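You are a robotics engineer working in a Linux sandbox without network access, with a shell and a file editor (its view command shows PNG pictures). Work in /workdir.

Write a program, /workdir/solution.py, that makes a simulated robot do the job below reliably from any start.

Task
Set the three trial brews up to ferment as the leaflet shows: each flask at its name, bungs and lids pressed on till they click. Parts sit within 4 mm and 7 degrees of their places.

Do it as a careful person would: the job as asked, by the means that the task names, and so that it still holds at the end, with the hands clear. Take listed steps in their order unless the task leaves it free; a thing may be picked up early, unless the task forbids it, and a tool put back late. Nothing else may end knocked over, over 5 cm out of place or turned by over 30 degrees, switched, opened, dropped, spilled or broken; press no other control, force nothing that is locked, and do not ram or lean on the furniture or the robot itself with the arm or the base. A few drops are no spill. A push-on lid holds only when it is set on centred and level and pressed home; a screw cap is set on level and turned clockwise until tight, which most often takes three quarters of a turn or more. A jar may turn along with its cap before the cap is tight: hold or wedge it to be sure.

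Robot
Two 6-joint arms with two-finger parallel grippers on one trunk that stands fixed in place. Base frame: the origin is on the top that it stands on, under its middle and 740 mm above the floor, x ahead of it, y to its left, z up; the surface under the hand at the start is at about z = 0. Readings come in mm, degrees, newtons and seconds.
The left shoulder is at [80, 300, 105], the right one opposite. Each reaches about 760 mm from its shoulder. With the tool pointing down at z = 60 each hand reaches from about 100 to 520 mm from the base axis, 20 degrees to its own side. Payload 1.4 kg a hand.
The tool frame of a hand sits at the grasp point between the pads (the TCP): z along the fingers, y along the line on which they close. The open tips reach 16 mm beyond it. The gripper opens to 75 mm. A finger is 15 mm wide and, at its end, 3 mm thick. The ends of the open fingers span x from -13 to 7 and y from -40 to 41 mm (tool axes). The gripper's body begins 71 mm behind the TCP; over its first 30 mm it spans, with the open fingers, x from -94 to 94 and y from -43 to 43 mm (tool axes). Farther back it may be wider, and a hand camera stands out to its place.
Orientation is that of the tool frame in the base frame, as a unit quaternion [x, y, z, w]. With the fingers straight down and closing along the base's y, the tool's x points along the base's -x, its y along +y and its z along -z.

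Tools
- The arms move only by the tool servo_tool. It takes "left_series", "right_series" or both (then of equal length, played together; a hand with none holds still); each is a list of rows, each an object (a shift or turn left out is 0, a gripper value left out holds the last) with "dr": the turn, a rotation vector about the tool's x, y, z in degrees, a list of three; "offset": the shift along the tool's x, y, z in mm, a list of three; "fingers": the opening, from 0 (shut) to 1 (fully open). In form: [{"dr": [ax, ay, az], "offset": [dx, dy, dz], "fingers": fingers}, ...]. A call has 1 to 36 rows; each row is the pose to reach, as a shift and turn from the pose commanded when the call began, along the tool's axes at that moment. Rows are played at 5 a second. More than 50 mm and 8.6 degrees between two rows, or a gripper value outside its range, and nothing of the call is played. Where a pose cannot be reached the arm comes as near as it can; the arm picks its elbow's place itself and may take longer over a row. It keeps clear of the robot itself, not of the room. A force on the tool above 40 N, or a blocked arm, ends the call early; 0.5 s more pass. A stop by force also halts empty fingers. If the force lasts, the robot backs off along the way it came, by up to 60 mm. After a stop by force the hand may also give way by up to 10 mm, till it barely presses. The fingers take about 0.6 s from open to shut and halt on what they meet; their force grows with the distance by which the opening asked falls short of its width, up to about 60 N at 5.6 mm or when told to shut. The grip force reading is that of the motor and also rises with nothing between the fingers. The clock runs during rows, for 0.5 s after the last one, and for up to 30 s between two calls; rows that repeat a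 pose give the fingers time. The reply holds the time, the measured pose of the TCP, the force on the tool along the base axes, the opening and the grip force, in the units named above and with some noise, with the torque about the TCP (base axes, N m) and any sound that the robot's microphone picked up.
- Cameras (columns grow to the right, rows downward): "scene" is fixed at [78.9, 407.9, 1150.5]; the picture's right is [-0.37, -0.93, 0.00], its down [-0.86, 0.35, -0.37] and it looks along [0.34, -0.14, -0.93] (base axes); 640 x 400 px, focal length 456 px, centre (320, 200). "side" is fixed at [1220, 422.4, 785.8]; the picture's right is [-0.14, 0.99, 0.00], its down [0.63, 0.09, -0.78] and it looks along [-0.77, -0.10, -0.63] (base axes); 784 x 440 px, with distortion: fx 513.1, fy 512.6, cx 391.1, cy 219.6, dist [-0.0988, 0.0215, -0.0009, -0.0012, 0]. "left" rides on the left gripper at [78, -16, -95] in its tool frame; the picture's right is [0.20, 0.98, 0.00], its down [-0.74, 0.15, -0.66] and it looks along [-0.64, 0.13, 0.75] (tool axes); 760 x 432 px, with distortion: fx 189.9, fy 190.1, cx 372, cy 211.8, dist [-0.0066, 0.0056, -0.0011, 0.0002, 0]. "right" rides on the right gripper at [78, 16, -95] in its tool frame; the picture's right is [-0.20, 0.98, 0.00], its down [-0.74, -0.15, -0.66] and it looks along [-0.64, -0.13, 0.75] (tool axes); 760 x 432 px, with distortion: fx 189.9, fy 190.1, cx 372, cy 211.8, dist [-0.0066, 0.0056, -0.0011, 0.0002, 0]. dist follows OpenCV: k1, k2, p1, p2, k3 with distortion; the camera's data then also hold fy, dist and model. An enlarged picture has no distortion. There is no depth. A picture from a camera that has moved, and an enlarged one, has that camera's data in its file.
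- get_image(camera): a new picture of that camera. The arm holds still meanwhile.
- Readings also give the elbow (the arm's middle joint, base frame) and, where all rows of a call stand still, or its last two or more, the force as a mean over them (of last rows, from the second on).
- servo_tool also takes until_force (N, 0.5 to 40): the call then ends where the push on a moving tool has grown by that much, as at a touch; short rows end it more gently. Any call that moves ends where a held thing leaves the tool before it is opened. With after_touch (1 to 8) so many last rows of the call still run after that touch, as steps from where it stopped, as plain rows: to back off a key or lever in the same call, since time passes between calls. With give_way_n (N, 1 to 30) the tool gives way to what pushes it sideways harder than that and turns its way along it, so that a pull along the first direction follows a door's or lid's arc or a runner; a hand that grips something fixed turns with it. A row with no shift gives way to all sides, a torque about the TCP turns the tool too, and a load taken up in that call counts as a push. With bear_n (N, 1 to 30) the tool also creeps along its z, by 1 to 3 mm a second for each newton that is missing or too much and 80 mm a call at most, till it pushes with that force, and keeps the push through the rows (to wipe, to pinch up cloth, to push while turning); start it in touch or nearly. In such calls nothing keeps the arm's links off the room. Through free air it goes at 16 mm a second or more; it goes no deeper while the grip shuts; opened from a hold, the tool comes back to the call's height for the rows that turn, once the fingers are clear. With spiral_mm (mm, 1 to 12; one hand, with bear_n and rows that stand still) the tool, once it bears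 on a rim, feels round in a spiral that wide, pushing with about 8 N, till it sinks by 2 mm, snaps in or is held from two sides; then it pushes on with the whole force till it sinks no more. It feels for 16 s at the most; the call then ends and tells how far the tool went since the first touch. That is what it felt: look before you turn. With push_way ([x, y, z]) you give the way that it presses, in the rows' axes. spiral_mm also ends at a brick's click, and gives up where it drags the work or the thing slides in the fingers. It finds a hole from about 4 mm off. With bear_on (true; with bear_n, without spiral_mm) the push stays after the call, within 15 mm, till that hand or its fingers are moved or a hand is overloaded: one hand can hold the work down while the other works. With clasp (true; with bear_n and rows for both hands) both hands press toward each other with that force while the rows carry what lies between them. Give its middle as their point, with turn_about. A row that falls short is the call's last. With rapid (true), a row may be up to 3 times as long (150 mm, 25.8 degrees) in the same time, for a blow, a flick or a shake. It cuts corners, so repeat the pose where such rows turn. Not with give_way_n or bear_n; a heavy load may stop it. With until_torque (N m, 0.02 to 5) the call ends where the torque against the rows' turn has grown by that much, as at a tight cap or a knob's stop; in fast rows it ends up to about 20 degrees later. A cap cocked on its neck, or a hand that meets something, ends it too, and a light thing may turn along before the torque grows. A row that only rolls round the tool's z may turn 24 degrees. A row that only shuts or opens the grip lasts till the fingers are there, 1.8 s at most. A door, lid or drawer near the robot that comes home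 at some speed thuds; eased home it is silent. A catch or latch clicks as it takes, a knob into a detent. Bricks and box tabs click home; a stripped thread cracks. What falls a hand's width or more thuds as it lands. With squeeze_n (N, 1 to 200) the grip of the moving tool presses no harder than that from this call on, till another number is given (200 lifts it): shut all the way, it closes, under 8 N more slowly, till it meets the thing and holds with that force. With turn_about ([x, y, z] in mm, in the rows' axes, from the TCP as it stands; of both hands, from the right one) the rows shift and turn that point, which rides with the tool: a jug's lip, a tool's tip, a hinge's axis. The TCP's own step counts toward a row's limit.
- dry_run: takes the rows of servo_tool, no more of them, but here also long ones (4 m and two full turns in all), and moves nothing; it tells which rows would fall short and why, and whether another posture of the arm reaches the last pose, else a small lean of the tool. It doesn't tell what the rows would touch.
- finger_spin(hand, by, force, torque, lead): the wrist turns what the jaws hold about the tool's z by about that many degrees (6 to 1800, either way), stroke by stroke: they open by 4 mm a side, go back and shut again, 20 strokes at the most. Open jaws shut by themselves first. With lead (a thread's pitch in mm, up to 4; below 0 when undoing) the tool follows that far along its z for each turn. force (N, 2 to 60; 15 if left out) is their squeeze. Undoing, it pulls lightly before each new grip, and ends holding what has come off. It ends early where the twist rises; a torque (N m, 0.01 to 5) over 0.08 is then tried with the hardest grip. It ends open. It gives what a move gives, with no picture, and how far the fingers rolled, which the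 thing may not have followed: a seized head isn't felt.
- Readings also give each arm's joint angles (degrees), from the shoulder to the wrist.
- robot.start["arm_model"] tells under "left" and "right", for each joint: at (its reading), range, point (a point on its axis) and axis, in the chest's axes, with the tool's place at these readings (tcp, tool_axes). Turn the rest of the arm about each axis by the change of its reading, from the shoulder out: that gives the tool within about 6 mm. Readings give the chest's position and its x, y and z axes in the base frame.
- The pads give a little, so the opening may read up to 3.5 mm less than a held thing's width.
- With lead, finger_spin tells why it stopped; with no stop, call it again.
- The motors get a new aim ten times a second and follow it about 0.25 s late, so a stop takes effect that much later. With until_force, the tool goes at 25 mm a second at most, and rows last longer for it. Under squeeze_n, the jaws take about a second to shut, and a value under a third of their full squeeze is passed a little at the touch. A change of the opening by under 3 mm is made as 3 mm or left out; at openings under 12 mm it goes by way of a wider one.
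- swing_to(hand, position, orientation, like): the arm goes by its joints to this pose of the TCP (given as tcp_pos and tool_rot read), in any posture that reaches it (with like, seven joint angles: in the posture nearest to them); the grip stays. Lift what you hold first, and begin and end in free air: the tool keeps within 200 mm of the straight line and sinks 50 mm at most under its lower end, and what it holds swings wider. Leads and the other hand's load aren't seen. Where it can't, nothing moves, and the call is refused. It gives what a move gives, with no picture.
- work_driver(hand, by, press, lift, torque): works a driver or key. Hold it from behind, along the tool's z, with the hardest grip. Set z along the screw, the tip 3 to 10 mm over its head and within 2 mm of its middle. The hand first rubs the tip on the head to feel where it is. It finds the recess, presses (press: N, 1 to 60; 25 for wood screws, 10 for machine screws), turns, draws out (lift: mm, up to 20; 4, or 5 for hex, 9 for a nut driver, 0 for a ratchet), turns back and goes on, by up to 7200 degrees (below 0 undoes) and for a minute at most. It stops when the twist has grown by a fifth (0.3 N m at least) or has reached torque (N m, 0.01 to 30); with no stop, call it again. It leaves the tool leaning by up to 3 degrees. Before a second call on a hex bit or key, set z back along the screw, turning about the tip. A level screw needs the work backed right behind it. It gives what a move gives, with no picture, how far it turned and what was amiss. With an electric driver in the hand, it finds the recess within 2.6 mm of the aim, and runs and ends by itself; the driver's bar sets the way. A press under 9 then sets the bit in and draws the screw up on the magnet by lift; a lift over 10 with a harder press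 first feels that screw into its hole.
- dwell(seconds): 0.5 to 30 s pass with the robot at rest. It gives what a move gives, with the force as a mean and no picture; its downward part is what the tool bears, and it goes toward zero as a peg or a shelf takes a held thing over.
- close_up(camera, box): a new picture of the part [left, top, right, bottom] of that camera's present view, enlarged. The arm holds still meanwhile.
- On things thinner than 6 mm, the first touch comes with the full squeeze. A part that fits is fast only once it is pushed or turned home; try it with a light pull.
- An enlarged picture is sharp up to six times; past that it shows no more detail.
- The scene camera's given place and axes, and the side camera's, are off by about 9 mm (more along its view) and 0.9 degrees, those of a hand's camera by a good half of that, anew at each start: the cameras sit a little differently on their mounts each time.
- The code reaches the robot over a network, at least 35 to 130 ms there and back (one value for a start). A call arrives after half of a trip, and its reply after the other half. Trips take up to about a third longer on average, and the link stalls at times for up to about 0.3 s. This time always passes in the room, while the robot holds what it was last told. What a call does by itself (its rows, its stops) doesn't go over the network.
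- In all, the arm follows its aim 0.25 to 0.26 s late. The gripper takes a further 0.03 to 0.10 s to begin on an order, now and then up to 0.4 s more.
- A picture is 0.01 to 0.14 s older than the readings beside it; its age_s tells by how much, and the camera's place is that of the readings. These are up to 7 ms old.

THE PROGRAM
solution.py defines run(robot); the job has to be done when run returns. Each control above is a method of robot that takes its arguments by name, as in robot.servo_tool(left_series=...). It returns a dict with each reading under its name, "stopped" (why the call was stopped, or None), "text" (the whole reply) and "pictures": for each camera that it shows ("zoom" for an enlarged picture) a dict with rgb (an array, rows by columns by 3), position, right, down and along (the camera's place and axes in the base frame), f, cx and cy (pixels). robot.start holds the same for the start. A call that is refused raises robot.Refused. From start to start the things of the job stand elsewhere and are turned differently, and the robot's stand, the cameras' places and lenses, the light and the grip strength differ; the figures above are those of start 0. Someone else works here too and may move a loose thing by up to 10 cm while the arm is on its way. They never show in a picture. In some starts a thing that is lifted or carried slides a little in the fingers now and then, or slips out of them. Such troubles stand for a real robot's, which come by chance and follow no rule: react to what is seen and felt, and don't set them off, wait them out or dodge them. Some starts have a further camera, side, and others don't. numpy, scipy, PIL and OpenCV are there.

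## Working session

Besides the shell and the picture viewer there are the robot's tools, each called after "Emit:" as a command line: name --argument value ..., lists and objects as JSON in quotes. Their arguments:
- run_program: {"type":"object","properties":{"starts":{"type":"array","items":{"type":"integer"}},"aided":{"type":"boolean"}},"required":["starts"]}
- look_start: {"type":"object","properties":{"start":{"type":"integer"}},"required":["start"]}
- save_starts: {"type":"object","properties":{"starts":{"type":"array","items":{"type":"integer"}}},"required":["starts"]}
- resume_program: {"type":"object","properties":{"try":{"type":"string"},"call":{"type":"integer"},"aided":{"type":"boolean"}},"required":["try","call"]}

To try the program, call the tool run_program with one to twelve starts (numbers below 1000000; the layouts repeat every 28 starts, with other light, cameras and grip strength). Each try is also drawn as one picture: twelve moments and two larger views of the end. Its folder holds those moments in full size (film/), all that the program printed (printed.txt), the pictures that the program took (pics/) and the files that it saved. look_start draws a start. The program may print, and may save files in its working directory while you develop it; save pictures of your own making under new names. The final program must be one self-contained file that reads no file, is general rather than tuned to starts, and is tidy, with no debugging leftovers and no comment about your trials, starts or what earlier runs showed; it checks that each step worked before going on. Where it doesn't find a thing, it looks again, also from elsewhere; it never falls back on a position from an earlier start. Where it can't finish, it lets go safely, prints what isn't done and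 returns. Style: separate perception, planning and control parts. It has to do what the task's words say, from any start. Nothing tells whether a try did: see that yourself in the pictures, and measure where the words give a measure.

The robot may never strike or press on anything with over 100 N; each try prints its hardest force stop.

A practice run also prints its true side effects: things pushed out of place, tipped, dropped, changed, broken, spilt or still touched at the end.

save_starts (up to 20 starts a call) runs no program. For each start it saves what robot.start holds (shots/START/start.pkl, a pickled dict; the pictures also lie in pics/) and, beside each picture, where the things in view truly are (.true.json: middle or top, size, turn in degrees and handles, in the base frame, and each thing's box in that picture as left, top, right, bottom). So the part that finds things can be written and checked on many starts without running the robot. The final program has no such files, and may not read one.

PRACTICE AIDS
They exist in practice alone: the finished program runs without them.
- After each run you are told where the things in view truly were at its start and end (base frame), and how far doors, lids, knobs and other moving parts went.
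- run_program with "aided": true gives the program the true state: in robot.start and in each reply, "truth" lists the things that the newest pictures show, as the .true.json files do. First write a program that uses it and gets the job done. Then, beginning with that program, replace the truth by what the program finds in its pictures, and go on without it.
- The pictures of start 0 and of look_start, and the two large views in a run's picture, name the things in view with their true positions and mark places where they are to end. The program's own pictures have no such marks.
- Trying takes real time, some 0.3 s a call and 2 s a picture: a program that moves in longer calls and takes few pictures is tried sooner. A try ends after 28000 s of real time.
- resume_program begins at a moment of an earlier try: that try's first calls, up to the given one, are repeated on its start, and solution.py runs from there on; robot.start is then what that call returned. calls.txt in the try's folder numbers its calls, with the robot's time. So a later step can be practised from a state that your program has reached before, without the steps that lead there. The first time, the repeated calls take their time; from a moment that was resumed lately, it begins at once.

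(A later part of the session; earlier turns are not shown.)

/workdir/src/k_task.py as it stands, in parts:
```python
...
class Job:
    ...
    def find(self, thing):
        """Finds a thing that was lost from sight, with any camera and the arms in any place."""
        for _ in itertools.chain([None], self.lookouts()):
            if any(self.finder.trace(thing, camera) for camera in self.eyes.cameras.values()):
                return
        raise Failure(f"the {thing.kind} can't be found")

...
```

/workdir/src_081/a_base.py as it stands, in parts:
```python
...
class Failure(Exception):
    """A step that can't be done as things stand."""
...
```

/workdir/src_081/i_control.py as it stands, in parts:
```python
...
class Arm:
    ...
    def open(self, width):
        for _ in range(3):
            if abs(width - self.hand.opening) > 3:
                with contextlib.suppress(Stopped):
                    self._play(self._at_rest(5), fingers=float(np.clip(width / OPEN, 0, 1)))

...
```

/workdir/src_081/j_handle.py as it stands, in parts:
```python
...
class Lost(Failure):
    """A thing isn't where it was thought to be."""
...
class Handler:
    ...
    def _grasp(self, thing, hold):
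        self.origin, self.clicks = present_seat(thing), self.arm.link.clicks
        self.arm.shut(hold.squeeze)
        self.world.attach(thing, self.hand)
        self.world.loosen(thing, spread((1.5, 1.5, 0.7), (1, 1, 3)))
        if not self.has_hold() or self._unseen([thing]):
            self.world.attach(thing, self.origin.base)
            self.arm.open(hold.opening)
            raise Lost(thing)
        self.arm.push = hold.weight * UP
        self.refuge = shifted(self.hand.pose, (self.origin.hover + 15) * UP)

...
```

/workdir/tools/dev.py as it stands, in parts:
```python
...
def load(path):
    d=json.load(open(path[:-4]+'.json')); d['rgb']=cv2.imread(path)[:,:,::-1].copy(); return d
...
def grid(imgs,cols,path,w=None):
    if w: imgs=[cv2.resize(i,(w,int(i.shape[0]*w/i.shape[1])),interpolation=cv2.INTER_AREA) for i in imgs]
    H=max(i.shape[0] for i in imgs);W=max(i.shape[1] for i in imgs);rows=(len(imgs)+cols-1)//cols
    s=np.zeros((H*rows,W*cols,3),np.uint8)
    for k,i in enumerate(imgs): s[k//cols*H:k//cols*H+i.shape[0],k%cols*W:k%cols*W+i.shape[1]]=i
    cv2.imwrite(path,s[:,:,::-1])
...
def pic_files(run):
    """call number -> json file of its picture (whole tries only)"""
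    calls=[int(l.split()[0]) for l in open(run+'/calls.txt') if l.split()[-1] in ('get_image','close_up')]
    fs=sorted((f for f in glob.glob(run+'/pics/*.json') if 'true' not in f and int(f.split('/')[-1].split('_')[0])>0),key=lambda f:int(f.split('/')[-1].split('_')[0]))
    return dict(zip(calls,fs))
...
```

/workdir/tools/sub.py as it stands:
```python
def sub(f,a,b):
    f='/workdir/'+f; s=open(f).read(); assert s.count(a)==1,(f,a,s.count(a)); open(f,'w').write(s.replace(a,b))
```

```bash
cd /workdir; ls runs/077_start106 | head -20; cat runs/077_start106/printed.txt | cut -c1-400; cat runs/083_start139/printed.txt | cut -c1-600; ls runs/083_start139/film
```

```text
calls.txt
ck_167.pkl
ck_46.pkl
ck_86.pkl
film
film.png
log.txt
moves.pkl
pics
printed.txt
solution.py
survey 46 shift [-10.  -7.] []
Stopped, because the plum isn't where it was. Not in place: plum (plum), cider (cider), bung (ginger), bung (plum), bung (cider), cup (plum), cup (cider), float (plum), float (cider), lid (plum), lid (cider), tube (ginger).
CI -120,-82,-8 PL -144,150,-50/t90 GI -1,0,0 WA 2,0,0 TUBE 232,169,-54/t1
own gi -1.8,1.7 wa 2.5,-0.4
placed 2 calls 823 sim 430 real 1518 wait 1407 ['194 put: stopped (left hand): the held thing left the tool; the commanded pose ', "355 find: the plum can't be found", "390 take: the plum isn't where it was", "553 find: the plum can't be found", "589 take: the plum isn't where it was", "616 take: the plum isn't where it was", "785 find: the plum can't be found", "820 take: the plum isn't where it 
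Stopped, because the cider isn't where it was. Not in place: plum (plum), cider (cider), bung (ginger), bung (plum), bung (cider), cup (plum), cup (cider), float (plum), float (cider), lid (plum), lid (cider), tube (ginger).
own gi -2.8,0.2 wa 1.6,0.1
placed 2 calls 691 sim 443 real 1124 wait 1007 ['63 glide: stopped in row 8 (left hand): the held thing left the tool; the comman', '204 put: stopped (left hand): the held thing left the tool; the commanded pose ', "309 find: the cider can't be found", "325 take: the cider isn't where it was", "429 find: the cider can't be found", "445 take: the cider isn't where it was", "554 find: the cider can't be found", "572 take: the cider isn't where it was"]
00_0s.png
01_30s.png
02_90s.png
03_135s.png
04_186s.png
05_257s.png
06_292s.png
07_330s.png
08_357s.png
09_391s.png
10_434s.png
11_443s.png
```

```bash
cd /workdir; cat > /tmp/v.py <<'E'
exec(open('tools/dev.py').read())
run='runs/083_start139'; F=pic_files(run)
imgs=[load(F[n][:-5]+'.png')['rgb'] for n in (201,202,206,207,208,209) if n in F]
run='runs/077_start106'; F=pic_files(run); ks=[k for k in F if 190<k<202]; print(ks)
imgs+=[load(F[n][:-5]+'.png')['rgb'] for n in ks[:6]]
grid(imgs,3,'/tmp/a.png',500)
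E
python3 /tmp/v.py
```

```text
[191, 196, 197, 198, 199, 200, 201]
```

View /tmp/a.png

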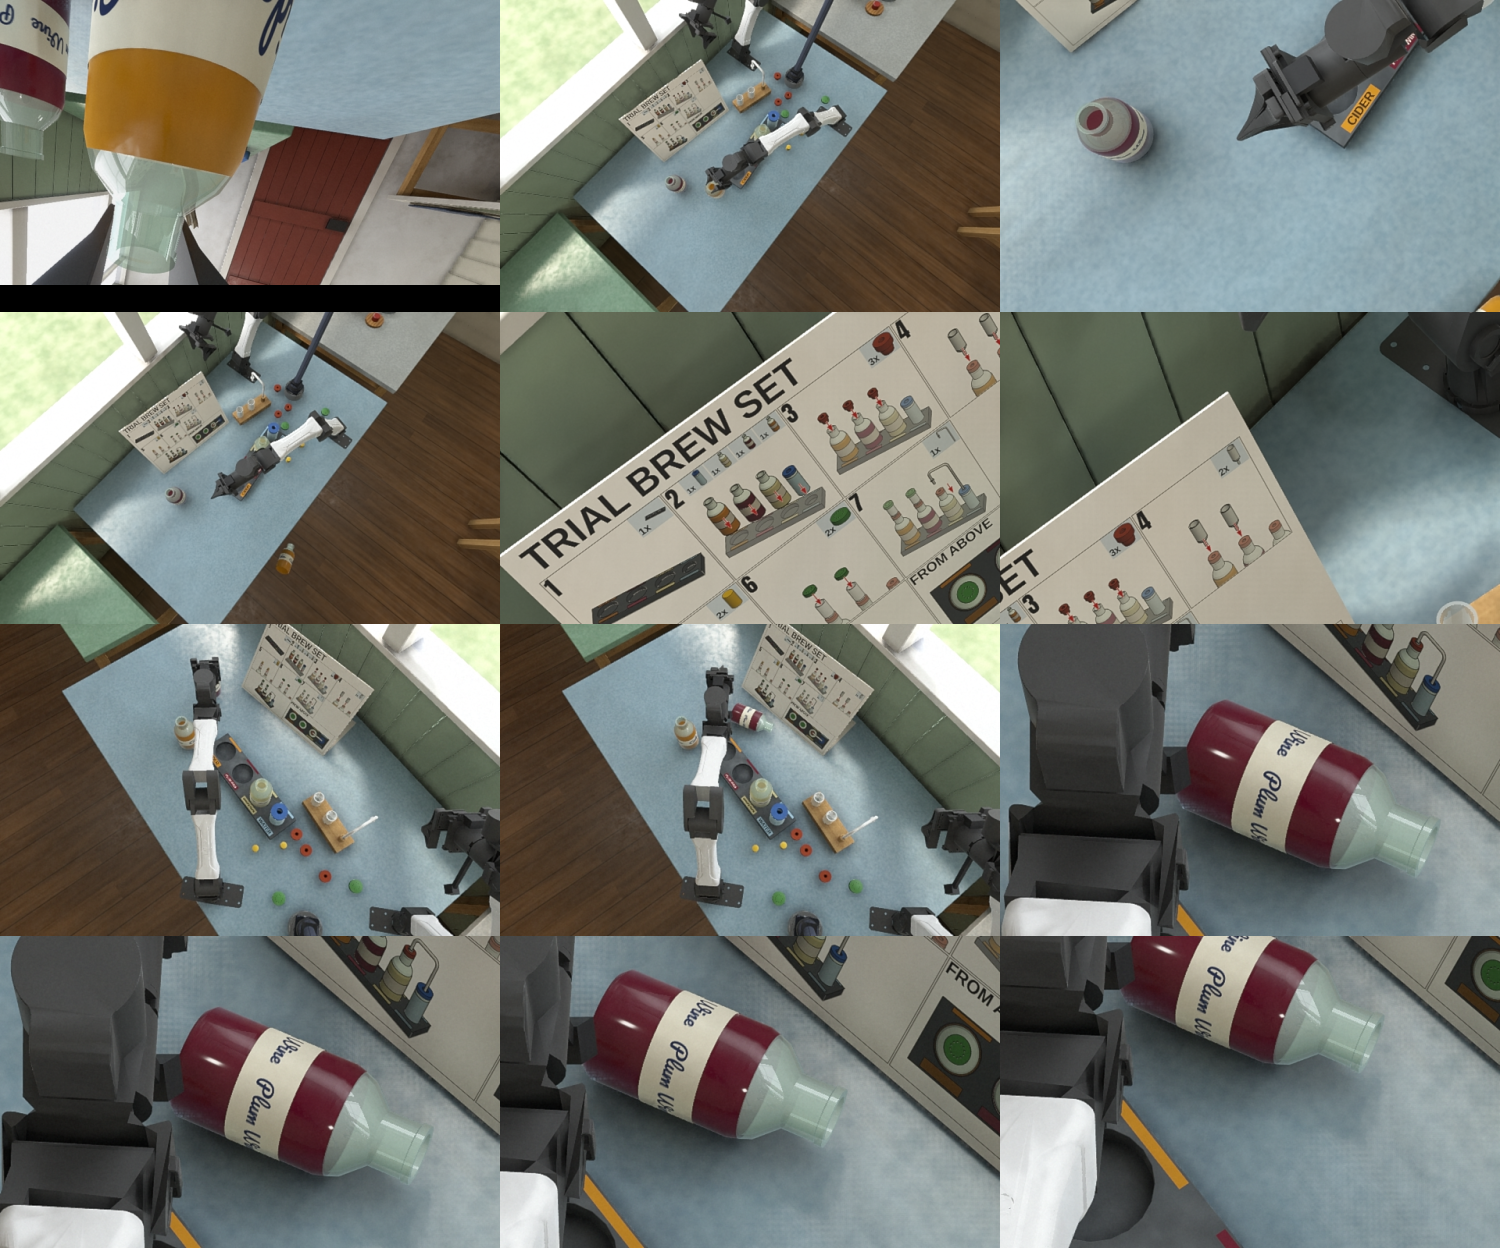

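```bash
cd /workdir; for f in runs/0[6-8]*/log.txt; do n=$(grep -c "FAIL find" $f); [ $n -gt 0 ] && echo $f $n $(tail -1 ${f%log.txt}printed.txt | cut -c1-40); done; sed -n 150,272p src/f_find.py
```

```text
runs/068_start45/log.txt 4 placed 7 calls 1696 sim 1487 real 2828 w
runs/077_start106/log.txt 3 placed 2 calls 823 sim 430 real 1518 wai
runs/083_start139/log.txt 4 placed 2 calls 691 sim 443 real 1124 wai
        scan = Scan(self.eyes, camera)
        for kind in filter(self._wanted, self.COUNTS):
            for seen in scan.candidates(kind, self.COUNTS[kind] + 3):
                if not self._wanted(kind):
                    break
                found, sighting = self._confirm(camera, kind, camera.pose @ seen, least_view)
                if found in self.missing():
                    thing = self.world.add(Body(found, frame()), self.ON_BENCH)
                    self.world.things.append(thing)
                    self._stand_at(thing, camera, sighting)
                    for hull in thing.shape.hulls:
                        scan.cover(apply(sighting.pose, hull.corners))
        if self.world.all("holder"):
            self._search_holder(camera, self.world.one("holder"))

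    def _wanted(self, kind):
        """Whether to look for a kind's colour. From above, any flask may be as pale as the ginger beer."""
        return kind in MARKS and bool({kind, *BREWS * (kind == "ginger")} & set(self.missing()))

    def _colours(self, camera, picture, points, thing=None, ignore=()):
        """The colours of those points of a thing that nothing else hides."""
        shown = camera.sees(points) & ~self.eyes.hidden_test(camera, ignore)(thing, points)
        return picture.colours(picture.project(apply(inverse(camera.pose), points))[None])[0, shown]

    def _brew(self, camera, picture, pose, ignore):
        """What a flask holds. Glass and label are as pale as ginger beer, so that is the one with no strong colour."""
        points = apply(pose, np.vstack([ring(r, z, 20) for r in (8, 20, 30) for z in range(15, 125, 5)]))
        colours = self._colours(camera, picture, points, ignore=ignore)
        counts = {name: np.sum(likeness(colours, MATERIAL_INDEX[name]) > 0.6) for name in BREWS}
        counts["ginger"] = 0.04 * len(colours)
        return max(counts, key=counts.get) if len(colours) > 0.3 * len(points) else None

    def _faded(self, camera, picture, thing):
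        """Whether a thing's colour is missing where the picture should show it."""
        marks, pose = MARKS[thing.kind], thing.pose
        x, y, z = camera.pose[:3, 3] - pose[:3, 3]
        points = apply(pose if marks.oblong else upright(pose[:3, 3], np.arctan2(y, x)), marks.inside)
        colours = self._colours(camera, picture, points, thing)
        return (len(colours) > 0.6 * len(points) and marks.radius * picture.focal[0] > 2 * np.linalg.norm((x, y, z))
                and likeness(colours, marks.material).mean() < 0.35)

    def strayed(self, camera, picture):
        """The things on the bench that seem to have left their places."""
        return [thing for thing in self.world.things if thing.parent is None and thing.kind in MARKS
                and thing.kind != "leaflet" and self._faded(camera, picture, thing)]

    def trace(self, thing, camera):
        """Looks for a thing where it was, then on what it stood on wherever that is now, and then on the bench."""
        if thing.parent is not None and not self.eyes.look(camera, [thing.root]):
            self.find_again(thing.root, camera)
        return bool(self.eyes.look(camera, [thing])) or self.find_again(thing, camera)

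    def find_again(self, thing, camera):
        """Looks for a thing on the bench, beginning near where it was."""
        if thing.kind not in MARKS:
            return False
        riders = [other for other in self.world.things if thing in (other, other.root)]
        if MARKS[thing.kind].oblong and self.eyes.in_view(camera, thing, riders) < 0.8:
            return False          # with an end hidden, it may only seem to have slid along
        scan, looks = Scan(self.eyes, camera, riders), {thing.kind, "ginger" if thing.kind in BREWS else thing.kind}
        found = [camera.pose @ seen for kind in looks for seen in scan.candidates(kind, 4)]
        for pose in sorted(found, key=lambda pose: np.linalg.norm(pose[:2, 3] - thing.pose[:2, 3])):
            kind, sighting = self._confirm(camera, thing.kind, pose, 0.4, riders)
            if kind == thing.kind:
                self._stand_at(thing, camera, sighting)
                return True
        return False

    def _stand_at(self, thing, camera, sighting):
        pose = camera.pose @ sighting.pose
        self.world.reset(thing, upright(pose[:3, 3] * (1, 1, 0), yaw_of(pose)), None, self.ON_BENCH)
        self.eyes.believe(camera, thing, sighting)

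    def _occupied(self, kind, pose, ignore=()):
        foot = apply(pose, SHAPES[kind].middle * (1, 1, 0) + (0, 0, 6))
        return any(hull.distance(foot) < 0 for thing in self.world.things if thing not in ignore
                   and thing.kind != "leaflet" for hull in thing.hulls())

    def _fit(self, camera, picture, kind, pose, sigmas, ignore=()):
        hidden, view = self.eyes.hidden_test(camera, ignore), camera.pose
        return EdgeFit(picture, SHAPES[kind], inverse(view) @ pose, np.diag(sigmas ** 2),
                       lambda points: hidden(None, apply(view, points)), self.eyes.rng).best()

    def _confirm(self, camera, kind, pose, least_view, ignore=()):
        """What a close-up shows where a kind of thing seems to stand: its kind and sighting, or (None, None)."""
        slack = 4 + 0.1 * MARKS[kind].radius
        box = camera.box_round(apply(pose, SHAPES[kind].corners), 3 * slack)
        if (box is None or self._occupied(kind, pose, ignore)
                or self.eyes.in_view(camera, Body(kind, pose), ignore) < least_view):
            return None, None
        picture, sigmas = self.eyes.take(camera, box), spread((slack, slack, 10), (1.2, 1.2, 4))
        if kind in BREWS:
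            kind = self._brew(camera, picture, pose, ignore)
            if kind is None:
                return None, None
        fits = [self._fit(camera, picture, kind, pose @ upright((0, 0, 0), yaw), sigmas, ignore)
                for yaw in ((0, np.pi) if MARKS[kind].oblong else (0,))]
        fits = [(kind, sighting) for sighting in fits if sighting and sighting.quality > Eyes.GOOD
                and not self._occupied(kind, camera.pose @ sighting.pose, ignore)
                and (kind not in BREWS or kind == self._brew(camera, picture, camera.pose @ sighting.pose, ignore))]
        return max(fits, key=lambda fit: fit[1].quality, default=(None, None))

    def _search_holder(self, camera, holder):
        """The cups stand in their seats, and the tube in its socket, turned any way."""
        wanted = [("cup", [upright(seat)]) for seat in CUP_SEATS]
        wanted.append(("tube", [upright(TUBE_SEAT, yaw) for yaw in np.arange(12) * np.pi / 6]))
        for kind, guesses in wanted:
            if any(np.linalg.norm(thing.local[:3, 3] - guesses[0][:3, 3]) < 20 for thing in self.world.all(kind)):
                continue
            corners = np.concatenate([apply(holder.pose @ guess, SHAPES[kind].corners) for guess in guesses])
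            picture = self.eyes.close_up(camera, [holder], corners)
            if picture is None:
                continue
            fits = [self._fit(camera, picture, kind, holder.pose @ guess, spread(2.5, (1.5, 1.5, 12)))
                    for guess in guesses]
            best = max(filter(None, fits), key=lambda fit: fit.quality * min(fit.count, 70), default=None)
            if best is not None and best.quality > Eyes.GOOD:
                local = upright(guesses[0][:3, 3], yaw_of(inverse(holder.pose) @ camera.pose @ best.pose))
                thing = self.world.add(Body(kind, local, holder), spread((0.7, 0.7, 0.5), (1, 1, 5)))
                self.world.things.append(thing)
                self.eyes.believe(camera, thing, best)
```

```bash
cd /workdir; cat > /tmp/e.py <<'E'
exec(open('tools/sub.py').read())
sub('src/k_task.py','''        raise Failure(f"the {thing.kind} can't be found")''','''        raise Lost(thing)''')
E
python3 /tmp/e.py; tools/build.sh None; du -sh runs; df -h /workdir | tail -1
```

```text
20G	runs
/dev/vda        252G   22G   60G  27% /
```

Emit:
run_program --starts '[200,201,202,203,204,205,206,207,208,209,210,211]'

```text
start 200: the program ran to its end; ended at 893 s after 768 calls; force stops 0; side effects: none; picture: runs/084_start200/film.png
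truly, at the start (base frame, mm): flask stand middle [422.0, 279.0, 12.0], turned -139.0 degrees; cider flask middle [503.0, 597.0, 78.0], turned -121.0 degrees; plum wine flask middle [802.0, 369.0, 78.0], turned -110.0 degrees; ginger beer flask middle [646.0, 568.0, 78.0], turned -148.0 degrees; catch jar middle [688.0, 423.0, 58.0], turned -167.0 degrees; airlock cup middle [388.0, -49.0, 52.0], turned -163.0 degrees; airlock float middle [234.0, 262.0, 15.0], turned -157.0 degrees; airlock cup middle [322.0, -69.0, 52.0], turned -163.0 degrees; airlock float middle [174.0, 46.0, 15.0], turned -134.0 degrees; blow-off tube middle [264.0, -137.0, 88.0], turned 107.0 degrees; bored bung middle [396.0, 78.0, 14.0], turned -165.0 degrees; bored bung middle [257.0, 73.0, 14.0], turned -105.0 degrees; bored bung middle [142.0, -4.0, 14.0], turned -130.0 degrees; airlock lid middle [104.0, 110.0, 6.0], turned -133.0 degrees; airlock lid middle [-7.0, 102.0, 6.0], turned -146.0 degrees; airlock holder middle [317.0, -71.0, 35.0], turned -163.0 degrees
truly, at the end (base frame, mm): flask stand middle [422.0, 278.0, 12.0], turned -139.0 degrees; cider flask middle [533.0, 369.0, 86.0], turned -143.0 degrees; plum wine flask middle [453.0, 300.0, 86.0], turned -131.0 degrees; ginger beer flask middle [374.0, 231.0, 86.0], turned -162.0 degrees; catch jar middle [307.0, 172.0, 66.0], turned 152.0 degrees; airlock cup middle [453.0, 300.0, 195.0], turned -43.0 degrees; airlock float middle [533.0, 369.0, 203.0], turned -81.0 degrees; airlock cup middle [533.0, 369.0, 195.0], turned -81.0 degrees; airlock float middle [454.0, 298.0, 203.0], turned -80.0 degrees; blow-off tube middle [343.0, 204.0, 140.0], turned -138.0 degrees; bored bung middle [533.0, 369.0, 161.0], turned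 -143.0 degrees; bored bung middle [374.0, 231.0, 161.0], turned -72.0 degrees; bored bung middle [453.0, 300.0, 161.0], turned -41.0 degrees; airlock lid middle [533.0, 369.0, 235.0], turned 0.0 degrees; airlock lid middle [453.0, 300.0, 235.0], turned -59.0 degrees; airlock holder middle [317.0, -71.0, 35.0], turned -163.0 degrees
own ci 0.6,-0.8 pl 1.0,-2.1 gi -0.2,-1.0 wa 2.0,-1.1
placed 14 calls 768 sim 893 real 1792 wait 1664 ['536 take: the float has been moved']

start 201: the program ran to its end; ended at 1059 s after 920 calls; force stops 0; side effects: none; picture: runs/084_start201/film.png
truly, at the start (base frame, mm): flask stand middle [396.0, 206.0, 12.0], turned -130.0 degrees; cider flask middle [571.0, 471.0, 78.0], turned -146.0 degrees; plum wine flask middle [724.0, 412.0, 78.0], turned -110.0 degrees; ginger beer flask middle [651.0, 568.0, 78.0], turned -127.0 degrees; catch jar middle [584.0, 229.0, 58.0], turned -140.0 degrees; airlock cup middle [338.0, -74.0, 52.0], turned -141.0 degrees; airlock float middle [173.0, 232.0, 15.0], turned -128.0 degrees; airlock cup middle [284.0, -118.0, 52.0], turned -141.0 degrees; airlock float middle [153.0, 147.0, 15.0], turned -101.0 degrees; blow-off tube middle [259.0, -198.0, 88.0], turned 134.0 degrees; bored bung middle [258.0, -22.0, 14.0], turned -147.0 degrees; bored bung middle [190.0, -42.0, 14.0], turned -135.0 degrees; bored bung middle [164.0, -107.0, 14.0], turned -155.0 degrees; airlock lid middle [55.0, 119.0, 6.0], turned -106.0 degrees; airlock lid middle [100.0, 48.0, 6.0], turned -96.0 degrees; airlock holder middle [280.0, -121.0, 35.0], turned -141.0 degrees
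truly, at the end (base frame, mm): flask stand middle [396.0, 206.0, 12.0], turned -130.0 degrees; cider flask middle [490.0, 313.0, 86.0], turned -160.0 degrees; plum wine flask middle [425.0, 234.0, 86.0], turned -138.0 degrees; ginger beer flask middle [359.0, 154.0, 86.0], turned -142.0 degrees; catch jar middle [300.0, 82.0, 66.0], turned -170.0 degrees; airlock cup middle [425.0, 234.0, 195.0], turned -44.0 degrees; airlock float middle [492.0, 313.0, 203.0], turned -23.0 degrees; airlock cup middle [491.0, 313.0, 195.0], turned -83.0 degrees; airlock float middle [427.0, 233.0, 203.0], turned 17.0 degrees; blow-off tube middle [332.0, 121.0, 142.0], turned -130.0 degrees; bored bung middle [491.0, 313.0, 161.0], turned -70.0 degrees; bored bung middle [425.0, 234.0, 161.0], turned -48.0 degrees; bored bung middle [359.0, 154.0, 161.0], turned -142.0 degrees; airlock lid middle [491.0, 313.0, 235.0], turned 78.0 degrees; airlock lid middle [425.0, 234.0, 235.0], turned 21.0 degrees; airlock holder middle [279.0, -118.0, 35.0], turned -142.0 degrees
own ci 1.7,-1.4 pl 1.1,-1.0 gi -1.5,0.1 wa 1.8,-0.2
placed 14 calls 920 sim 1059 real 2150 wait 2005 ["357 take: the bung isn't where it was", '498 put: the bung catches on the way in']

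start 202: the program ran to its end; ended at 1068 s after 900 calls; force stops 0; side effects: none; picture: runs/084_start202/film.png
truly, at the start (base frame, mm): flask stand middle [388.0, 223.0, 12.0], turned -129.0 degrees; cider flask middle [570.0, 479.0, 78.0], turned -140.0 degrees; plum wine flask middle [762.0, 350.0, 78.0], turned -162.0 degrees; ginger beer flask middle [743.0, 484.0, 78.0], turned -124.0 degrees; catch jar middle [633.0, 215.0, 58.0], turned -102.0 degrees; airlock cup middle [435.0, -10.0, 52.0], turned -135.0 degrees; airlock float middle [200.0, 205.0, 15.0], turned -121.0 degrees; airlock cup middle [386.0, -60.0, 52.0], turned -135.0 degrees; airlock float middle [214.0, 30.0, 15.0], turned -165.0 degrees; blow-off tube middle [367.0, -146.0, 88.0], turned 135.0 degrees; bored bung middle [261.0, -20.0, 14.0], turned -150.0 degrees; bored bung middle [230.0, -111.0, 14.0], turned -141.0 degrees; bored bung middle [145.0, -88.0, 14.0], turned -107.0 degrees; airlock lid middle [130.0, 35.0, 6.0], turned -153.0 degrees; airlock lid middle [56.0, 124.0, 6.0], turned -113.0 degrees; airlock holder middle [382.0, -63.0, 35.0], turned -135.0 degrees
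truly, at the end (base frame, mm): flask stand middle [388.0, 223.0, 12.0], turned -129.0 degrees; cider flask middle [485.0, 334.0, 86.0], turned -148.0 degrees; plum wine flask middle [416.0, 250.0, 86.0], turned 174.0 degrees; ginger beer flask middle [350.0, 169.0, 86.0], turned -157.0 degrees; catch jar middle [293.0, 99.0, 66.0], turned -136.0 degrees; airlock cup middle [415.0, 251.0, 195.0], turned -46.0 degrees; airlock float middle [484.0, 334.0, 203.0], turned -142.0 degrees; airlock cup middle [484.0, 333.0, 195.0], turned -20.0 degrees; airlock float middle [415.0, 251.0, 203.0], turned -122.0 degrees; blow-off tube middle [323.0, 136.0, 140.0], turned -129.0 degrees; bored bung middle [485.0, 334.0, 161.0], turned -148.0 degrees; bored bung middle [416.0, 250.0, 161.0], turned -96.0 degrees; bored bung middle [350.0, 169.0, 161.0], turned -67.0 degrees; airlock lid middle [415.0, 251.0, 235.0], turned -105.0 degrees; airlock lid middle [484.0, 333.0, 235.0], turned -143.0 degrees; airlock holder middle [379.0, -61.0, 35.0], turned -135.0 degrees
own ci -0.2,-0.8 pl 0.2,-1.7 gi -0.6,-1.6 wa 2.2,-1.3
placed 14 calls 900 sim 1068 real 2143 wait 2000 []

start 203: the program ran to its end; ended at 908 s after 780 calls; force stops 0; side effects: none; picture: runs/084_start203/film.png
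truly, at the start (base frame, mm): flask stand middle [423.0, 269.0, 12.0], turned -139.0 degrees; cider flask middle [617.0, 469.0, 78.0], turned -120.0 degrees; plum wine flask middle [785.0, 401.0, 78.0], turned -116.0 degrees; ginger beer flask middle [745.0, 582.0, 78.0], turned -157.0 degrees; catch jar middle [675.0, 251.0, 58.0], turned -143.0 degrees; airlock cup middle [389.0, 19.0, 52.0], turned -113.0 degrees; airlock float middle [174.0, 215.0, 15.0], turned -165.0 degrees; airlock cup middle [362.0, -46.0, 52.0], turned -113.0 degrees; airlock float middle [149.0, 122.0, 15.0], turned -172.0 degrees; blow-off tube middle [377.0, -133.0, 88.0], turned 157.0 degrees; bored bung middle [290.0, 61.0, 14.0], turned -127.0 degrees; bored bung middle [206.0, -10.0, 14.0], turned -111.0 degrees; bored bung middle [164.0, -111.0, 14.0], turned -125.0 degrees; airlock lid middle [232.0, 111.0, 6.0], turned -114.0 degrees; airlock lid middle [156.0, 40.0, 6.0], turned -144.0 degrees; airlock holder middle [360.0, -50.0, 35.0], turned -113.0 degrees
truly, at the end (base frame, mm): flask stand middle [423.0, 269.0, 12.0], turned -139.0 degrees; cider flask middle [536.0, 357.0, 86.0], turned -131.0 degrees; plum wine flask middle [457.0, 290.0, 86.0], turned -149.0 degrees; ginger beer flask middle [377.0, 223.0, 86.0], turned 138.0 degrees; catch jar middle [308.0, 163.0, 66.0], turned -164.0 degrees; airlock cup middle [536.0, 357.0, 195.0], turned -63.0 degrees; airlock float middle [536.0, 358.0, 203.0], turned -56.0 degrees; airlock cup middle [457.0, 290.0, 195.0], turned -7.0 degrees; airlock float middle [459.0, 291.0, 203.0], turned -150.0 degrees; blow-off tube middle [345.0, 195.0, 141.0], turned -140.0 degrees; bored bung middle [536.0, 357.0, 161.0],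 turned -131.0 degrees; bored bung middle [377.0, 223.0, 161.0], turned -42.0 degrees; bored bung middle [457.0, 290.0, 161.0], turned -59.0 degrees; airlock lid middle [536.0, 357.0, 235.0], turned -107.0 degrees; airlock lid middle [457.0, 290.0, 235.0], turned -88.0 degrees; airlock holder middle [359.0, -48.0, 35.0], turned -113.0 degrees
own ci -0.4,1.0 pl -1.6,1.1 gi -1.4,0.0 wa 1.2,-0.8
placed 14 calls 780 sim 908 real 1774 wait 1651 []

start 204: the program ran to its end; ended at 1022 s after 853 calls; force stops 0; side effects: none; picture: runs/084_start204/film.png
truly, at the start (base frame, mm): flask stand middle [424.0, 247.0, 12.0], turned -144.0 degrees; cider flask middle [610.0, 432.0, 78.0], turned -139.0 degrees; plum wine flask middle [736.0, 349.0, 78.0], turned -131.0 degrees; ginger beer flask middle [717.0, 500.0, 78.0], turned -138.0 degrees; catch jar middle [615.0, 239.0, 58.0], turned -108.0 degrees; airlock cup middle [424.0, -19.0, 52.0], turned -142.0 degrees; airlock float middle [291.0, 34.0, 15.0], turned -166.0 degrees; airlock cup middle [369.0, -63.0, 52.0], turned -142.0 degrees; airlock float middle [254.0, 67.0, 15.0], turned -126.0 degrees; blow-off tube middle [340.0, -147.0, 88.0], turned 129.0 degrees; bored bung middle [235.0, 10.0, 14.0], turned -148.0 degrees; bored bung middle [206.0, -117.0, 14.0], turned -153.0 degrees; bored bung middle [131.0, -87.0, 14.0], turned -140.0 degrees; airlock lid middle [61.0, 79.0, 6.0], turned -167.0 degrees; airlock lid middle [140.0, 24.0, 6.0], turned -168.0 degrees; airlock holder middle [365.0, -66.0, 35.0], turned -142.0 degrees
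truly, at the end (base frame, mm): flask stand middle [423.0, 247.0, 12.0], turned -144.0 degrees; cider flask middle [544.0, 326.0, 86.0], turned -162.0 degrees; plum wine flask middle [457.0, 266.0, 86.0], turned -170.0 degrees; ginger beer flask middle [371.0, 205.0, 86.0], turned -155.0 degrees; catch jar middle [299.0, 152.0, 66.0], turned -134.0 degrees; airlock cup middle [458.0, 266.0, 195.0], turned -41.0 degrees; airlock float middle [460.0, 266.0, 203.0], turned -144.0 degrees; airlock cup middle [544.0, 326.0, 195.0], turned -96.0 degrees; airlock float middle [545.0, 327.0, 203.0], turned -113.0 degrees; blow-off tube middle [337.0, 181.0, 140.0], turned -145.0 degrees; bored bung middle [544.0, 326.0, 161.0], turned -162.0 degrees; bored bung middle [457.0, 266.0, 161.0], turned -80.0 degrees; bored bung middle [371.0, 205.0, 161.0], turned -65.0 degrees; airlock lid middle [544.0, 326.0, 235.0], turned -22.0 degrees; airlock lid middle [458.0, 266.0, 235.0], turned -108.0 degrees; airlock holder middle [362.0, -62.0, 35.0], turned -142.0 degrees
own ci -0.5,0.4 pl 0.9,-1.3 gi 2.3,-2.5 wa 2.6,-1.4
placed 14 calls 853 sim 1022 real 2076 wait 1922 []

start 205: the program ran to its end; ended at 1018 s after 909 calls; force stops 0; side effects: none; picture: runs/084_start205/film.png
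truly, at the start (base frame, mm): flask stand middle [451.0, 250.0, 12.0], turned -146.0 degrees; cider flask middle [589.0, 533.0, 78.0], turned -108.0 degrees; plum wine flask middle [784.0, 385.0, 78.0], turned -134.0 degrees; ginger beer flask middle [732.0, 520.0, 78.0], turned -124.0 degrees; catch jar middle [652.0, 429.0, 58.0], turned -151.0 degrees; airlock cup middle [435.0, 26.0, 52.0], turned -128.0 degrees; airlock float middle [228.0, 206.0, 15.0], turned -133.0 degrees; airlock cup middle [392.0, -29.0, 52.0], turned -128.0 degrees; airlock float middle [135.0, 124.0, 15.0], turned -109.0 degrees; blow-off tube middle [383.0, -117.0, 88.0], turned 142.0 degrees; bored bung middle [279.0, 47.0, 14.0], turned -130.0 degrees; bored bung middle [232.0, -10.0, 14.0], turned -126.0 degrees; bored bung middle [194.0, -86.0, 14.0], turned -155.0 degrees; airlock lid middle [139.0, 34.0, 6.0], turned -121.0 degrees; airlock lid middle [68.0, 71.0, 6.0], turned -129.0 degrees; airlock holder middle [389.0, -33.0, 35.0], turned -128.0 degrees
truly, at the end (base frame, mm): flask stand middle [451.0, 250.0, 12.0], turned -146.0 degrees; cider flask middle [573.0, 327.0, 86.0], turned -126.0 degrees; plum wine flask middle [487.0, 269.0, 86.0], turned -177.0 degrees; ginger beer flask middle [400.0, 208.0, 86.0], turned 172.0 degrees; catch jar middle [325.0, 159.0, 66.0], turned 171.0 degrees; airlock cup middle [573.0, 327.0, 195.0], turned -91.0 degrees; airlock float middle [574.0, 327.0, 203.0], turned -56.0 degrees; airlock cup middle [487.0, 269.0, 195.0], turned -18.0 degrees; airlock float middle [488.0, 268.0, 203.0], turned -120.0 degrees; blow-off tube middle [365.0, 185.0, 140.0], turned -147.0 degrees; bored bung middle [400.0, 208.0, 161.0], turned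 -98.0 degrees; bored bung middle [573.0, 327.0, 161.0], turned -126.0 degrees; bored bung middle [487.0, 269.0, 161.0], turned -87.0 degrees; airlock lid middle [487.0, 269.0, 235.0], turned -3.0 degrees; airlock lid middle [573.0, 327.0, 235.0], turned 4.0 degrees; airlock holder middle [388.0, -32.0, 35.0], turned -128.0 degrees
own ci -0.5,-0.9 pl -0.0,-1.2 gi -2.4,1.4 wa 2.1,-0.5
placed 14 calls 909 sim 1018 real 2015 wait 1866 ["530 confirm: the bung doesn't sit as it should"]

start 206: the program ran to its end; ended at 1013 s after 816 calls; force stops 0; side effects: none; picture: runs/084_start206/film.png
truly, at the start (base frame, mm): flask stand middle [447.0, 267.0, 12.0], turned -141.0 degrees; cider flask middle [602.0, 536.0, 78.0], turned -152.0 degrees; plum wine flask middle [788.0, 448.0, 78.0], turned -123.0 degrees; ginger beer flask middle [706.0, 610.0, 78.0], turned -119.0 degrees; catch jar middle [681.0, 297.0, 58.0], turned -144.0 degrees; airlock cup middle [395.0, -37.0, 52.0], turned -112.0 degrees; airlock float middle [269.0, 239.0, 15.0], turned -120.0 degrees; airlock cup middle [369.0, -102.0, 52.0], turned -112.0 degrees; airlock float middle [146.0, 87.0, 15.0], turned -115.0 degrees; blow-off tube middle [384.0, -189.0, 88.0], turned 158.0 degrees; bored bung middle [295.0, 68.0, 14.0], turned -104.0 degrees; bored bung middle [206.0, -18.0, 14.0], turned -132.0 degrees; bored bung middle [202.0, -98.0, 14.0], turned -141.0 degrees; airlock lid middle [126.0, 23.0, 6.0], turned -113.0 degrees; airlock lid middle [95.0, -62.0, 6.0], turned -121.0 degrees; airlock holder middle [367.0, -106.0, 35.0], turned -112.0 degrees
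truly, at the end (base frame, mm): flask stand middle [447.0, 267.0, 12.0], turned -141.0 degrees; cider flask middle [564.0, 353.0, 86.0], turned 172.0 degrees; plum wine flask middle [481.0, 289.0, 86.0], turned -174.0 degrees; ginger beer flask middle [401.0, 223.0, 86.0], turned -171.0 degrees; catch jar middle [329.0, 164.0, 66.0], turned -174.0 degrees; airlock cup middle [482.0, 290.0, 195.0], turned -39.0 degrees; airlock float middle [565.0, 353.0, 203.0], turned -65.0 degrees; airlock cup middle [564.0, 353.0, 195.0], turned -90.0 degrees; airlock float middle [481.0, 290.0, 203.0], turned -14.0 degrees; blow-off tube middle [367.0, 195.0, 142.0], turned -141.0 degrees; bored bung middle [564.0, 353.0, 161.0], turned -98.0 degrees; bored bung middle [401.0, 223.0, 161.0], turned -81.0 degrees; bored bung middle [481.0, 289.0, 161.0], turned -84.0 degrees; airlock lid middle [482.0, 290.0, 235.0], turned -13.0 degrees; airlock lid middle [564.0, 353.0, 235.0], turned 9.0 degrees; airlock holder middle [362.0, -101.0, 35.0], turned -114.0 degrees
own ci 1.8,0.5 pl 0.5,-0.1 gi -1.3,0.1 wa 2.1,-1.1
placed 14 calls 816 sim 1013 real 2030 wait 1896 []

start 207: the program ran to its end; ended at 964 s after 784 calls; force stops 0; side effects: none; picture: runs/084_start207/film.png
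truly, at the start (base frame, mm): flask stand middle [275.0, 284.0, 12.0], turned -89.0 degrees; cider flask middle [136.0, 544.0, 78.0], turned -88.0 degrees; plum wine flask middle [495.0, 612.0, 78.0], turned -115.0 degrees; ginger beer flask middle [242.0, 733.0, 78.0], turned -98.0 degrees; catch jar middle [403.0, 401.0, 58.0], turned -72.0 degrees; airlock cup middle [462.0, 35.0, 52.0], turned -69.0 degrees; airlock float middle [165.0, 105.0, 15.0], turned -65.0 degrees; airlock cup middle [487.0, -31.0, 52.0], turned -69.0 degrees; airlock float middle [135.0, -19.0, 15.0], turned -109.0 degrees; blow-off tube middle [558.0, -84.0, 88.0], turned -159.0 degrees; bored bung middle [378.0, 14.0, 14.0], turned -82.0 degrees; bored bung middle [318.0, 41.0, 14.0], turned -104.0 degrees; bored bung middle [323.0, -132.0, 14.0], turned -71.0 degrees; airlock lid middle [191.0, -82.0, 6.0], turned -128.0 degrees; airlock lid middle [201.0, -171.0, 6.0], turned -116.0 degrees; leaflet middle [605.0, 298.0, 133.0], turned -89.0 degrees
truly, at the end (base frame, mm): flask stand middle [275.0, 284.0, 12.0], turned -89.0 degrees; cider flask middle [278.0, 428.0, 86.0], turned -130.0 degrees; plum wine flask middle [279.0, 322.0, 86.0], turned -115.0 degrees; ginger beer flask middle [280.0, 220.0, 86.0], turned 166.0 degrees; catch jar middle [283.0, 127.0, 66.0], turned -124.0 degrees; airlock cup middle [279.0, 322.0, 195.0], turned -30.0 degrees; airlock float middle [279.0, 429.0, 203.0], turned 44.0 degrees; airlock cup middle [278.0, 428.0, 195.0], turned -2.0 degrees; airlock float middle [279.0, 322.0, 203.0], turned -21.0 degrees; blow-off tube middle [281.0, 177.0, 142.0], turned -89.0 degrees; bored bung middle [279.0, 322.0, 161.0], turned -25.0 degrees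; bored bung middle [278.0, 428.0, 161.0], turned -40.0 degrees; bored bung middle [280.0, 220.0, 161.0], turned -14.0 degrees; airlock lid middle [278.0, 428.0, 235.0], turned -28.0 degrees; airlock lid middle [279.0, 322.0, 235.0], turned -37.0 degrees
own ci 1.6,-0.6 pl 0.4,-2.3 gi -1.8,-1.4 wa 2.2,0.2
placed 14 calls 784 sim 964 real 1962 wait 1819 []

start 208: the program ran to its end; ended at 908 s after 790 calls; force stops 0; side effects: none; picture: runs/084_start208/film.png
truly, at the start (base frame, mm): flask stand middle [428.0, 236.0, 12.0], turned -136.0 degrees; cider flask middle [642.0, 435.0, 78.0], turned -135.0 degrees; plum wine flask middle [763.0, 335.0, 78.0], turned -118.0 degrees; ginger beer flask middle [758.0, 487.0, 78.0], turned -97.0 degrees; catch jar middle [559.0, 199.0, 58.0], turned -173.0 degrees; airlock cup middle [347.0, -10.0, 52.0], turned -103.0 degrees; airlock float middle [182.0, 109.0, 15.0], turned -130.0 degrees; airlock cup middle [331.0, -78.0, 52.0], turned -103.0 degrees; airlock float middle [85.0, 99.0, 15.0], turned -123.0 degrees; blow-off tube middle [360.0, -162.0, 88.0], turned 167.0 degrees; bored bung middle [230.0, 13.0, 14.0], turned -161.0 degrees; bored bung middle [179.0, -35.0, 14.0], turned -142.0 degrees; bored bung middle [131.0, -120.0, 14.0], turned -137.0 degrees; airlock lid middle [105.0, -15.0, 6.0], turned -105.0 degrees; airlock lid middle [25.0, -111.0, 6.0], turned -118.0 degrees; airlock holder middle [330.0, -83.0, 35.0], turned -103.0 degrees
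truly, at the end (base frame, mm): flask stand middle [428.0, 236.0, 12.0], turned -136.0 degrees; cider flask middle [535.0, 334.0, 86.0], turned -128.0 degrees; plum wine flask middle [459.0, 259.0, 86.0], turned -134.0 degrees; ginger beer flask middle [382.0, 186.0, 86.0], turned -146.0 degrees; catch jar middle [319.0, 123.0, 66.0], turned 170.0 degrees; airlock cup middle [458.0, 259.0, 195.0], turned -53.0 degrees; airlock float middle [458.0, 258.0, 203.0], turned -47.0 degrees; airlock cup middle [535.0, 334.0, 195.0], turned -44.0 degrees; airlock float middle [536.0, 332.0, 203.0], turned 7.0 degrees; blow-off tube middle [352.0, 157.0, 140.0], turned -137.0 degrees; bored bung middle [535.0, 334.0, 161.0], turned -128.0 degrees; bored bung middle [459.0, 259.0, 161.0], turned -44.0 degrees; bored bung middle [382.0, 186.0, 161.0], turned -56.0 degrees; airlock lid middle [458.0, 259.0, 235.0], turned 60.0 degrees; airlock lid middle [535.0, 334.0, 235.0], turned 64.0 degrees
own ci -0.3,-0.9 pl 1.2,-1.1 gi 1.5,-1.9 wa 1.8,-0.9
placed 14 calls 790 sim 908 real 1849 wait 1722 []

start 209: the program ran to its end; ended at 868 s after 750 calls; force stops 0; side effects: none; picture: runs/084_start209/film.png
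truly, at the start (base frame, mm): flask stand middle [430.0, 235.0, 12.0], turned -129.0 degrees; cider flask middle [606.0, 445.0, 78.0], turned -112.0 degrees; plum wine flask middle [742.0, 345.0, 78.0], turned -118.0 degrees; ginger beer flask middle [707.0, 526.0, 78.0], turned -114.0 degrees; catch jar middle [615.0, 213.0, 58.0], turned -152.0 degrees; airlock cup middle [458.0, -28.0, 52.0], turned -141.0 degrees; airlock float middle [123.0, 164.0, 15.0], turned -164.0 degrees; airlock cup middle [404.0, -72.0, 52.0], turned -141.0 degrees; airlock float middle [238.0, 60.0, 15.0], turned -101.0 degrees; blow-off tube middle [375.0, -156.0, 88.0], turned 129.0 degrees; bored bung middle [359.0, 5.0, 14.0], turned -132.0 degrees; bored bung middle [221.0, -55.0, 14.0], turned -145.0 degrees; bored bung middle [233.0, -142.0, 14.0], turned -136.0 degrees; airlock lid middle [181.0, 42.0, 6.0], turned -135.0 degrees; airlock lid middle [135.0, -161.0, 6.0], turned -166.0 degrees; airlock holder middle [400.0, -75.0, 35.0], turned -141.0 degrees
truly, at the end (base frame, mm): flask stand middle [430.0, 235.0, 12.0], turned -129.0 degrees; cider flask middle [523.0, 345.0, 86.0], turned -135.0 degrees; plum wine flask middle [457.0, 263.0, 86.0], turned -149.0 degrees; ginger beer flask middle [394.0, 183.0, 86.0], turned -111.0 degrees; catch jar middle [336.0, 111.0, 66.0], turned -177.0 degrees; airlock cup middle [457.0, 262.0, 195.0], turned -40.0 degrees; airlock float middle [525.0, 344.0, 203.0], turned -21.0 degrees; airlock cup middle [523.0, 345.0, 195.0], turned -36.0 degrees; airlock float middle [458.0, 262.0, 203.0], turned -87.0 degrees; blow-off tube middle [366.0, 150.0, 142.0], turned -129.0 degrees; bored bung middle [523.0, 345.0, 161.0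], turned -45.0 degrees; bored bung middle [394.0, 183.0, 161.0], turned -111.0 degrees; bored bung middle [457.0, 263.0, 161.0], turned -59.0 degrees; airlock lid middle [457.0, 262.0, 235.0], turned -70.0 degrees; airlock lid middle [523.0, 345.0, 235.0], turned -23.0 degrees; airlock holder middle [399.0, -74.0, 35.0], turned -141.0 degrees
own ci 1.3,-1.1 pl 1.2,-1.1 gi -1.0,-0.7 wa 1.6,-1.1
placed 14 calls 750 sim 868 real 1798 wait 1673 []

start 210: the program ran to its end; ended at 942 s after 801 calls; force stops 0; side effects: none; picture: runs/084_start210/film.png
truly, at the start (base frame, mm): flask stand middle [431.0, 266.0, 12.0], turned -135.0 degrees; cider flask middle [484.0, 526.0, 78.0], turned -112.0 degrees; plum wine flask middle [620.0, 511.0, 78.0], turned -125.0 degrees; ginger beer flask middle [793.0, 542.0, 78.0], turned -123.0 degrees; catch jar middle [682.0, 307.0, 58.0], turned -109.0 degrees; airlock cup middle [327.0, 6.0, 52.0], turned -140.0 degrees; airlock float middle [211.0, 236.0, 15.0], turned -132.0 degrees; airlock cup middle [274.0, -40.0, 52.0], turned -140.0 degrees; airlock float middle [202.0, 133.0, 15.0], turned -116.0 degrees; blow-off tube middle [247.0, -124.0, 88.0], turned 130.0 degrees; bored bung middle [235.0, 90.0, 14.0], turned -134.0 degrees; bored bung middle [172.0, 30.0, 14.0], turned -139.0 degrees; bored bung middle [135.0, -57.0, 14.0], turned -156.0 degrees; airlock lid middle [49.0, 113.0, 6.0], turned -121.0 degrees; airlock lid middle [125.0, 82.0, 6.0], turned -169.0 degrees; airlock holder middle [270.0, -43.0, 35.0], turned -140.0 degrees
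truly, at the end (base frame, mm): flask stand middle [431.0, 266.0, 12.0], turned -135.0 degrees; cider flask middle [536.0, 364.0, 86.0], turned -149.0 degrees; plum wine flask middle [462.0, 290.0, 86.0], turned -152.0 degrees; ginger beer flask middle [387.0, 216.0, 86.0], turned -165.0 degrees; catch jar middle [324.0, 152.0, 66.0], turned -140.0 degrees; airlock cup middle [537.0, 364.0, 195.0], turned -84.0 degrees; airlock float middle [537.0, 364.0, 203.0], turned -44.0 degrees; airlock cup middle [462.0, 290.0, 195.0], turned -10.0 degrees; airlock float middle [464.0, 291.0, 203.0], turned -106.0 degrees; blow-off tube middle [358.0, 186.0, 140.0], turned -135.0 degrees; bored bung middle [462.0, 290.0, 161.0], turned -62.0 degrees; bored bung middle [387.0, 216.0, 161.0], turned -75.0 degrees; bored bung middle [536.0, 364.0, 161.0], turned -59.0 degrees; airlock lid middle [537.0, 364.0, 235.0], turned 54.0 degrees; airlock lid middle [462.0, 290.0, 235.0], turned -60.0 degrees; airlock holder middle [270.0, -42.0, 35.0], turned -140.0 degrees
own ci 1.5,-0.9 pl 1.1,-0.9 gi -1.8,-0.3 wa 1.5,-0.4
placed 14 calls 801 sim 942 real 1952 wait 1809 []

start 211: the program ran to its end; ended at 917 s after 799 calls; force stops 0; side effects: none; picture: runs/084_start211/film.png
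truly, at the start (base frame, mm): flask stand middle [417.0, 231.0, 12.0], turned -133.0 degrees; cider flask middle [592.0, 467.0, 78.0], turned -145.0 degrees; plum wine flask middle [789.0, 339.0, 78.0], turned -120.0 degrees; ginger beer flask middle [719.0, 538.0, 78.0], turned -124.0 degrees; catch jar middle [671.0, 258.0, 58.0], turned -136.0 degrees; airlock cup middle [457.0, -27.0, 52.0], turned -160.0 degrees; airlock float middle [211.0, 58.0, 15.0], turned -117.0 degrees; airlock cup middle [391.0, -51.0, 52.0], turned -160.0 degrees; airlock float middle [133.0, 88.0, 15.0], turned -147.0 degrees; blow-off tube middle [336.0, -121.0, 88.0], turned 110.0 degrees; bored bung middle [180.0, 145.0, 14.0], turned -166.0 degrees; bored bung middle [264.0, 37.0, 14.0], turned -151.0 degrees; bored bung middle [224.0, -109.0, 14.0], turned -166.0 degrees; airlock lid middle [152.0, -58.0, 6.0], turned -169.0 degrees; airlock lid middle [81.0, -168.0, 6.0], turned -149.0 degrees; airlock holder middle [386.0, -53.0, 35.0], turned -160.0 degrees
truly, at the end (base frame, mm): flask stand middle [417.0, 231.0, 12.0], turned -133.0 degrees; cider flask middle [518.0, 332.0, 86.0], turned -146.0 degrees; plum wine flask middle [447.0, 257.0, 86.0], turned -147.0 degrees; ginger beer flask middle [378.0, 181.0, 86.0], turned -122.0 degrees; catch jar middle [315.0, 112.0, 66.0], turned -170.0 degrees; airlock cup middle [448.0, 257.0, 195.0], turned -88.0 degrees; airlock float middle [447.0, 257.0, 203.0], turned -79.0 degrees; airlock cup middle [519.0, 332.0, 195.0], turned -83.0 degrees; airlock float middle [519.0, 332.0, 203.0], turned -24.0 degrees; blow-off tube middle [349.0, 149.0, 142.0], turned -133.0 degrees; bored bung middle [447.0, 257.0, 161.0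], turned -147.0 degrees; bored bung middle [518.0, 332.0, 161.0], turned -146.0 degrees; bored bung middle [378.0, 181.0, 161.0], turned -122.0 degrees; airlock lid middle [448.0, 257.0, 235.0], turned -103.0 degrees; airlock lid middle [519.0, 332.0, 235.0], turned -46.0 degrees; airlock holder middle [384.0, -49.0, 35.0], turned -162.0 degrees
own ci 1.0,-1.0 pl -0.3,-1.4 gi -1.5,-1.9 wa 2.4,-1.2
placed 14 calls 799 sim 917 real 1867 wait 1740 []
```

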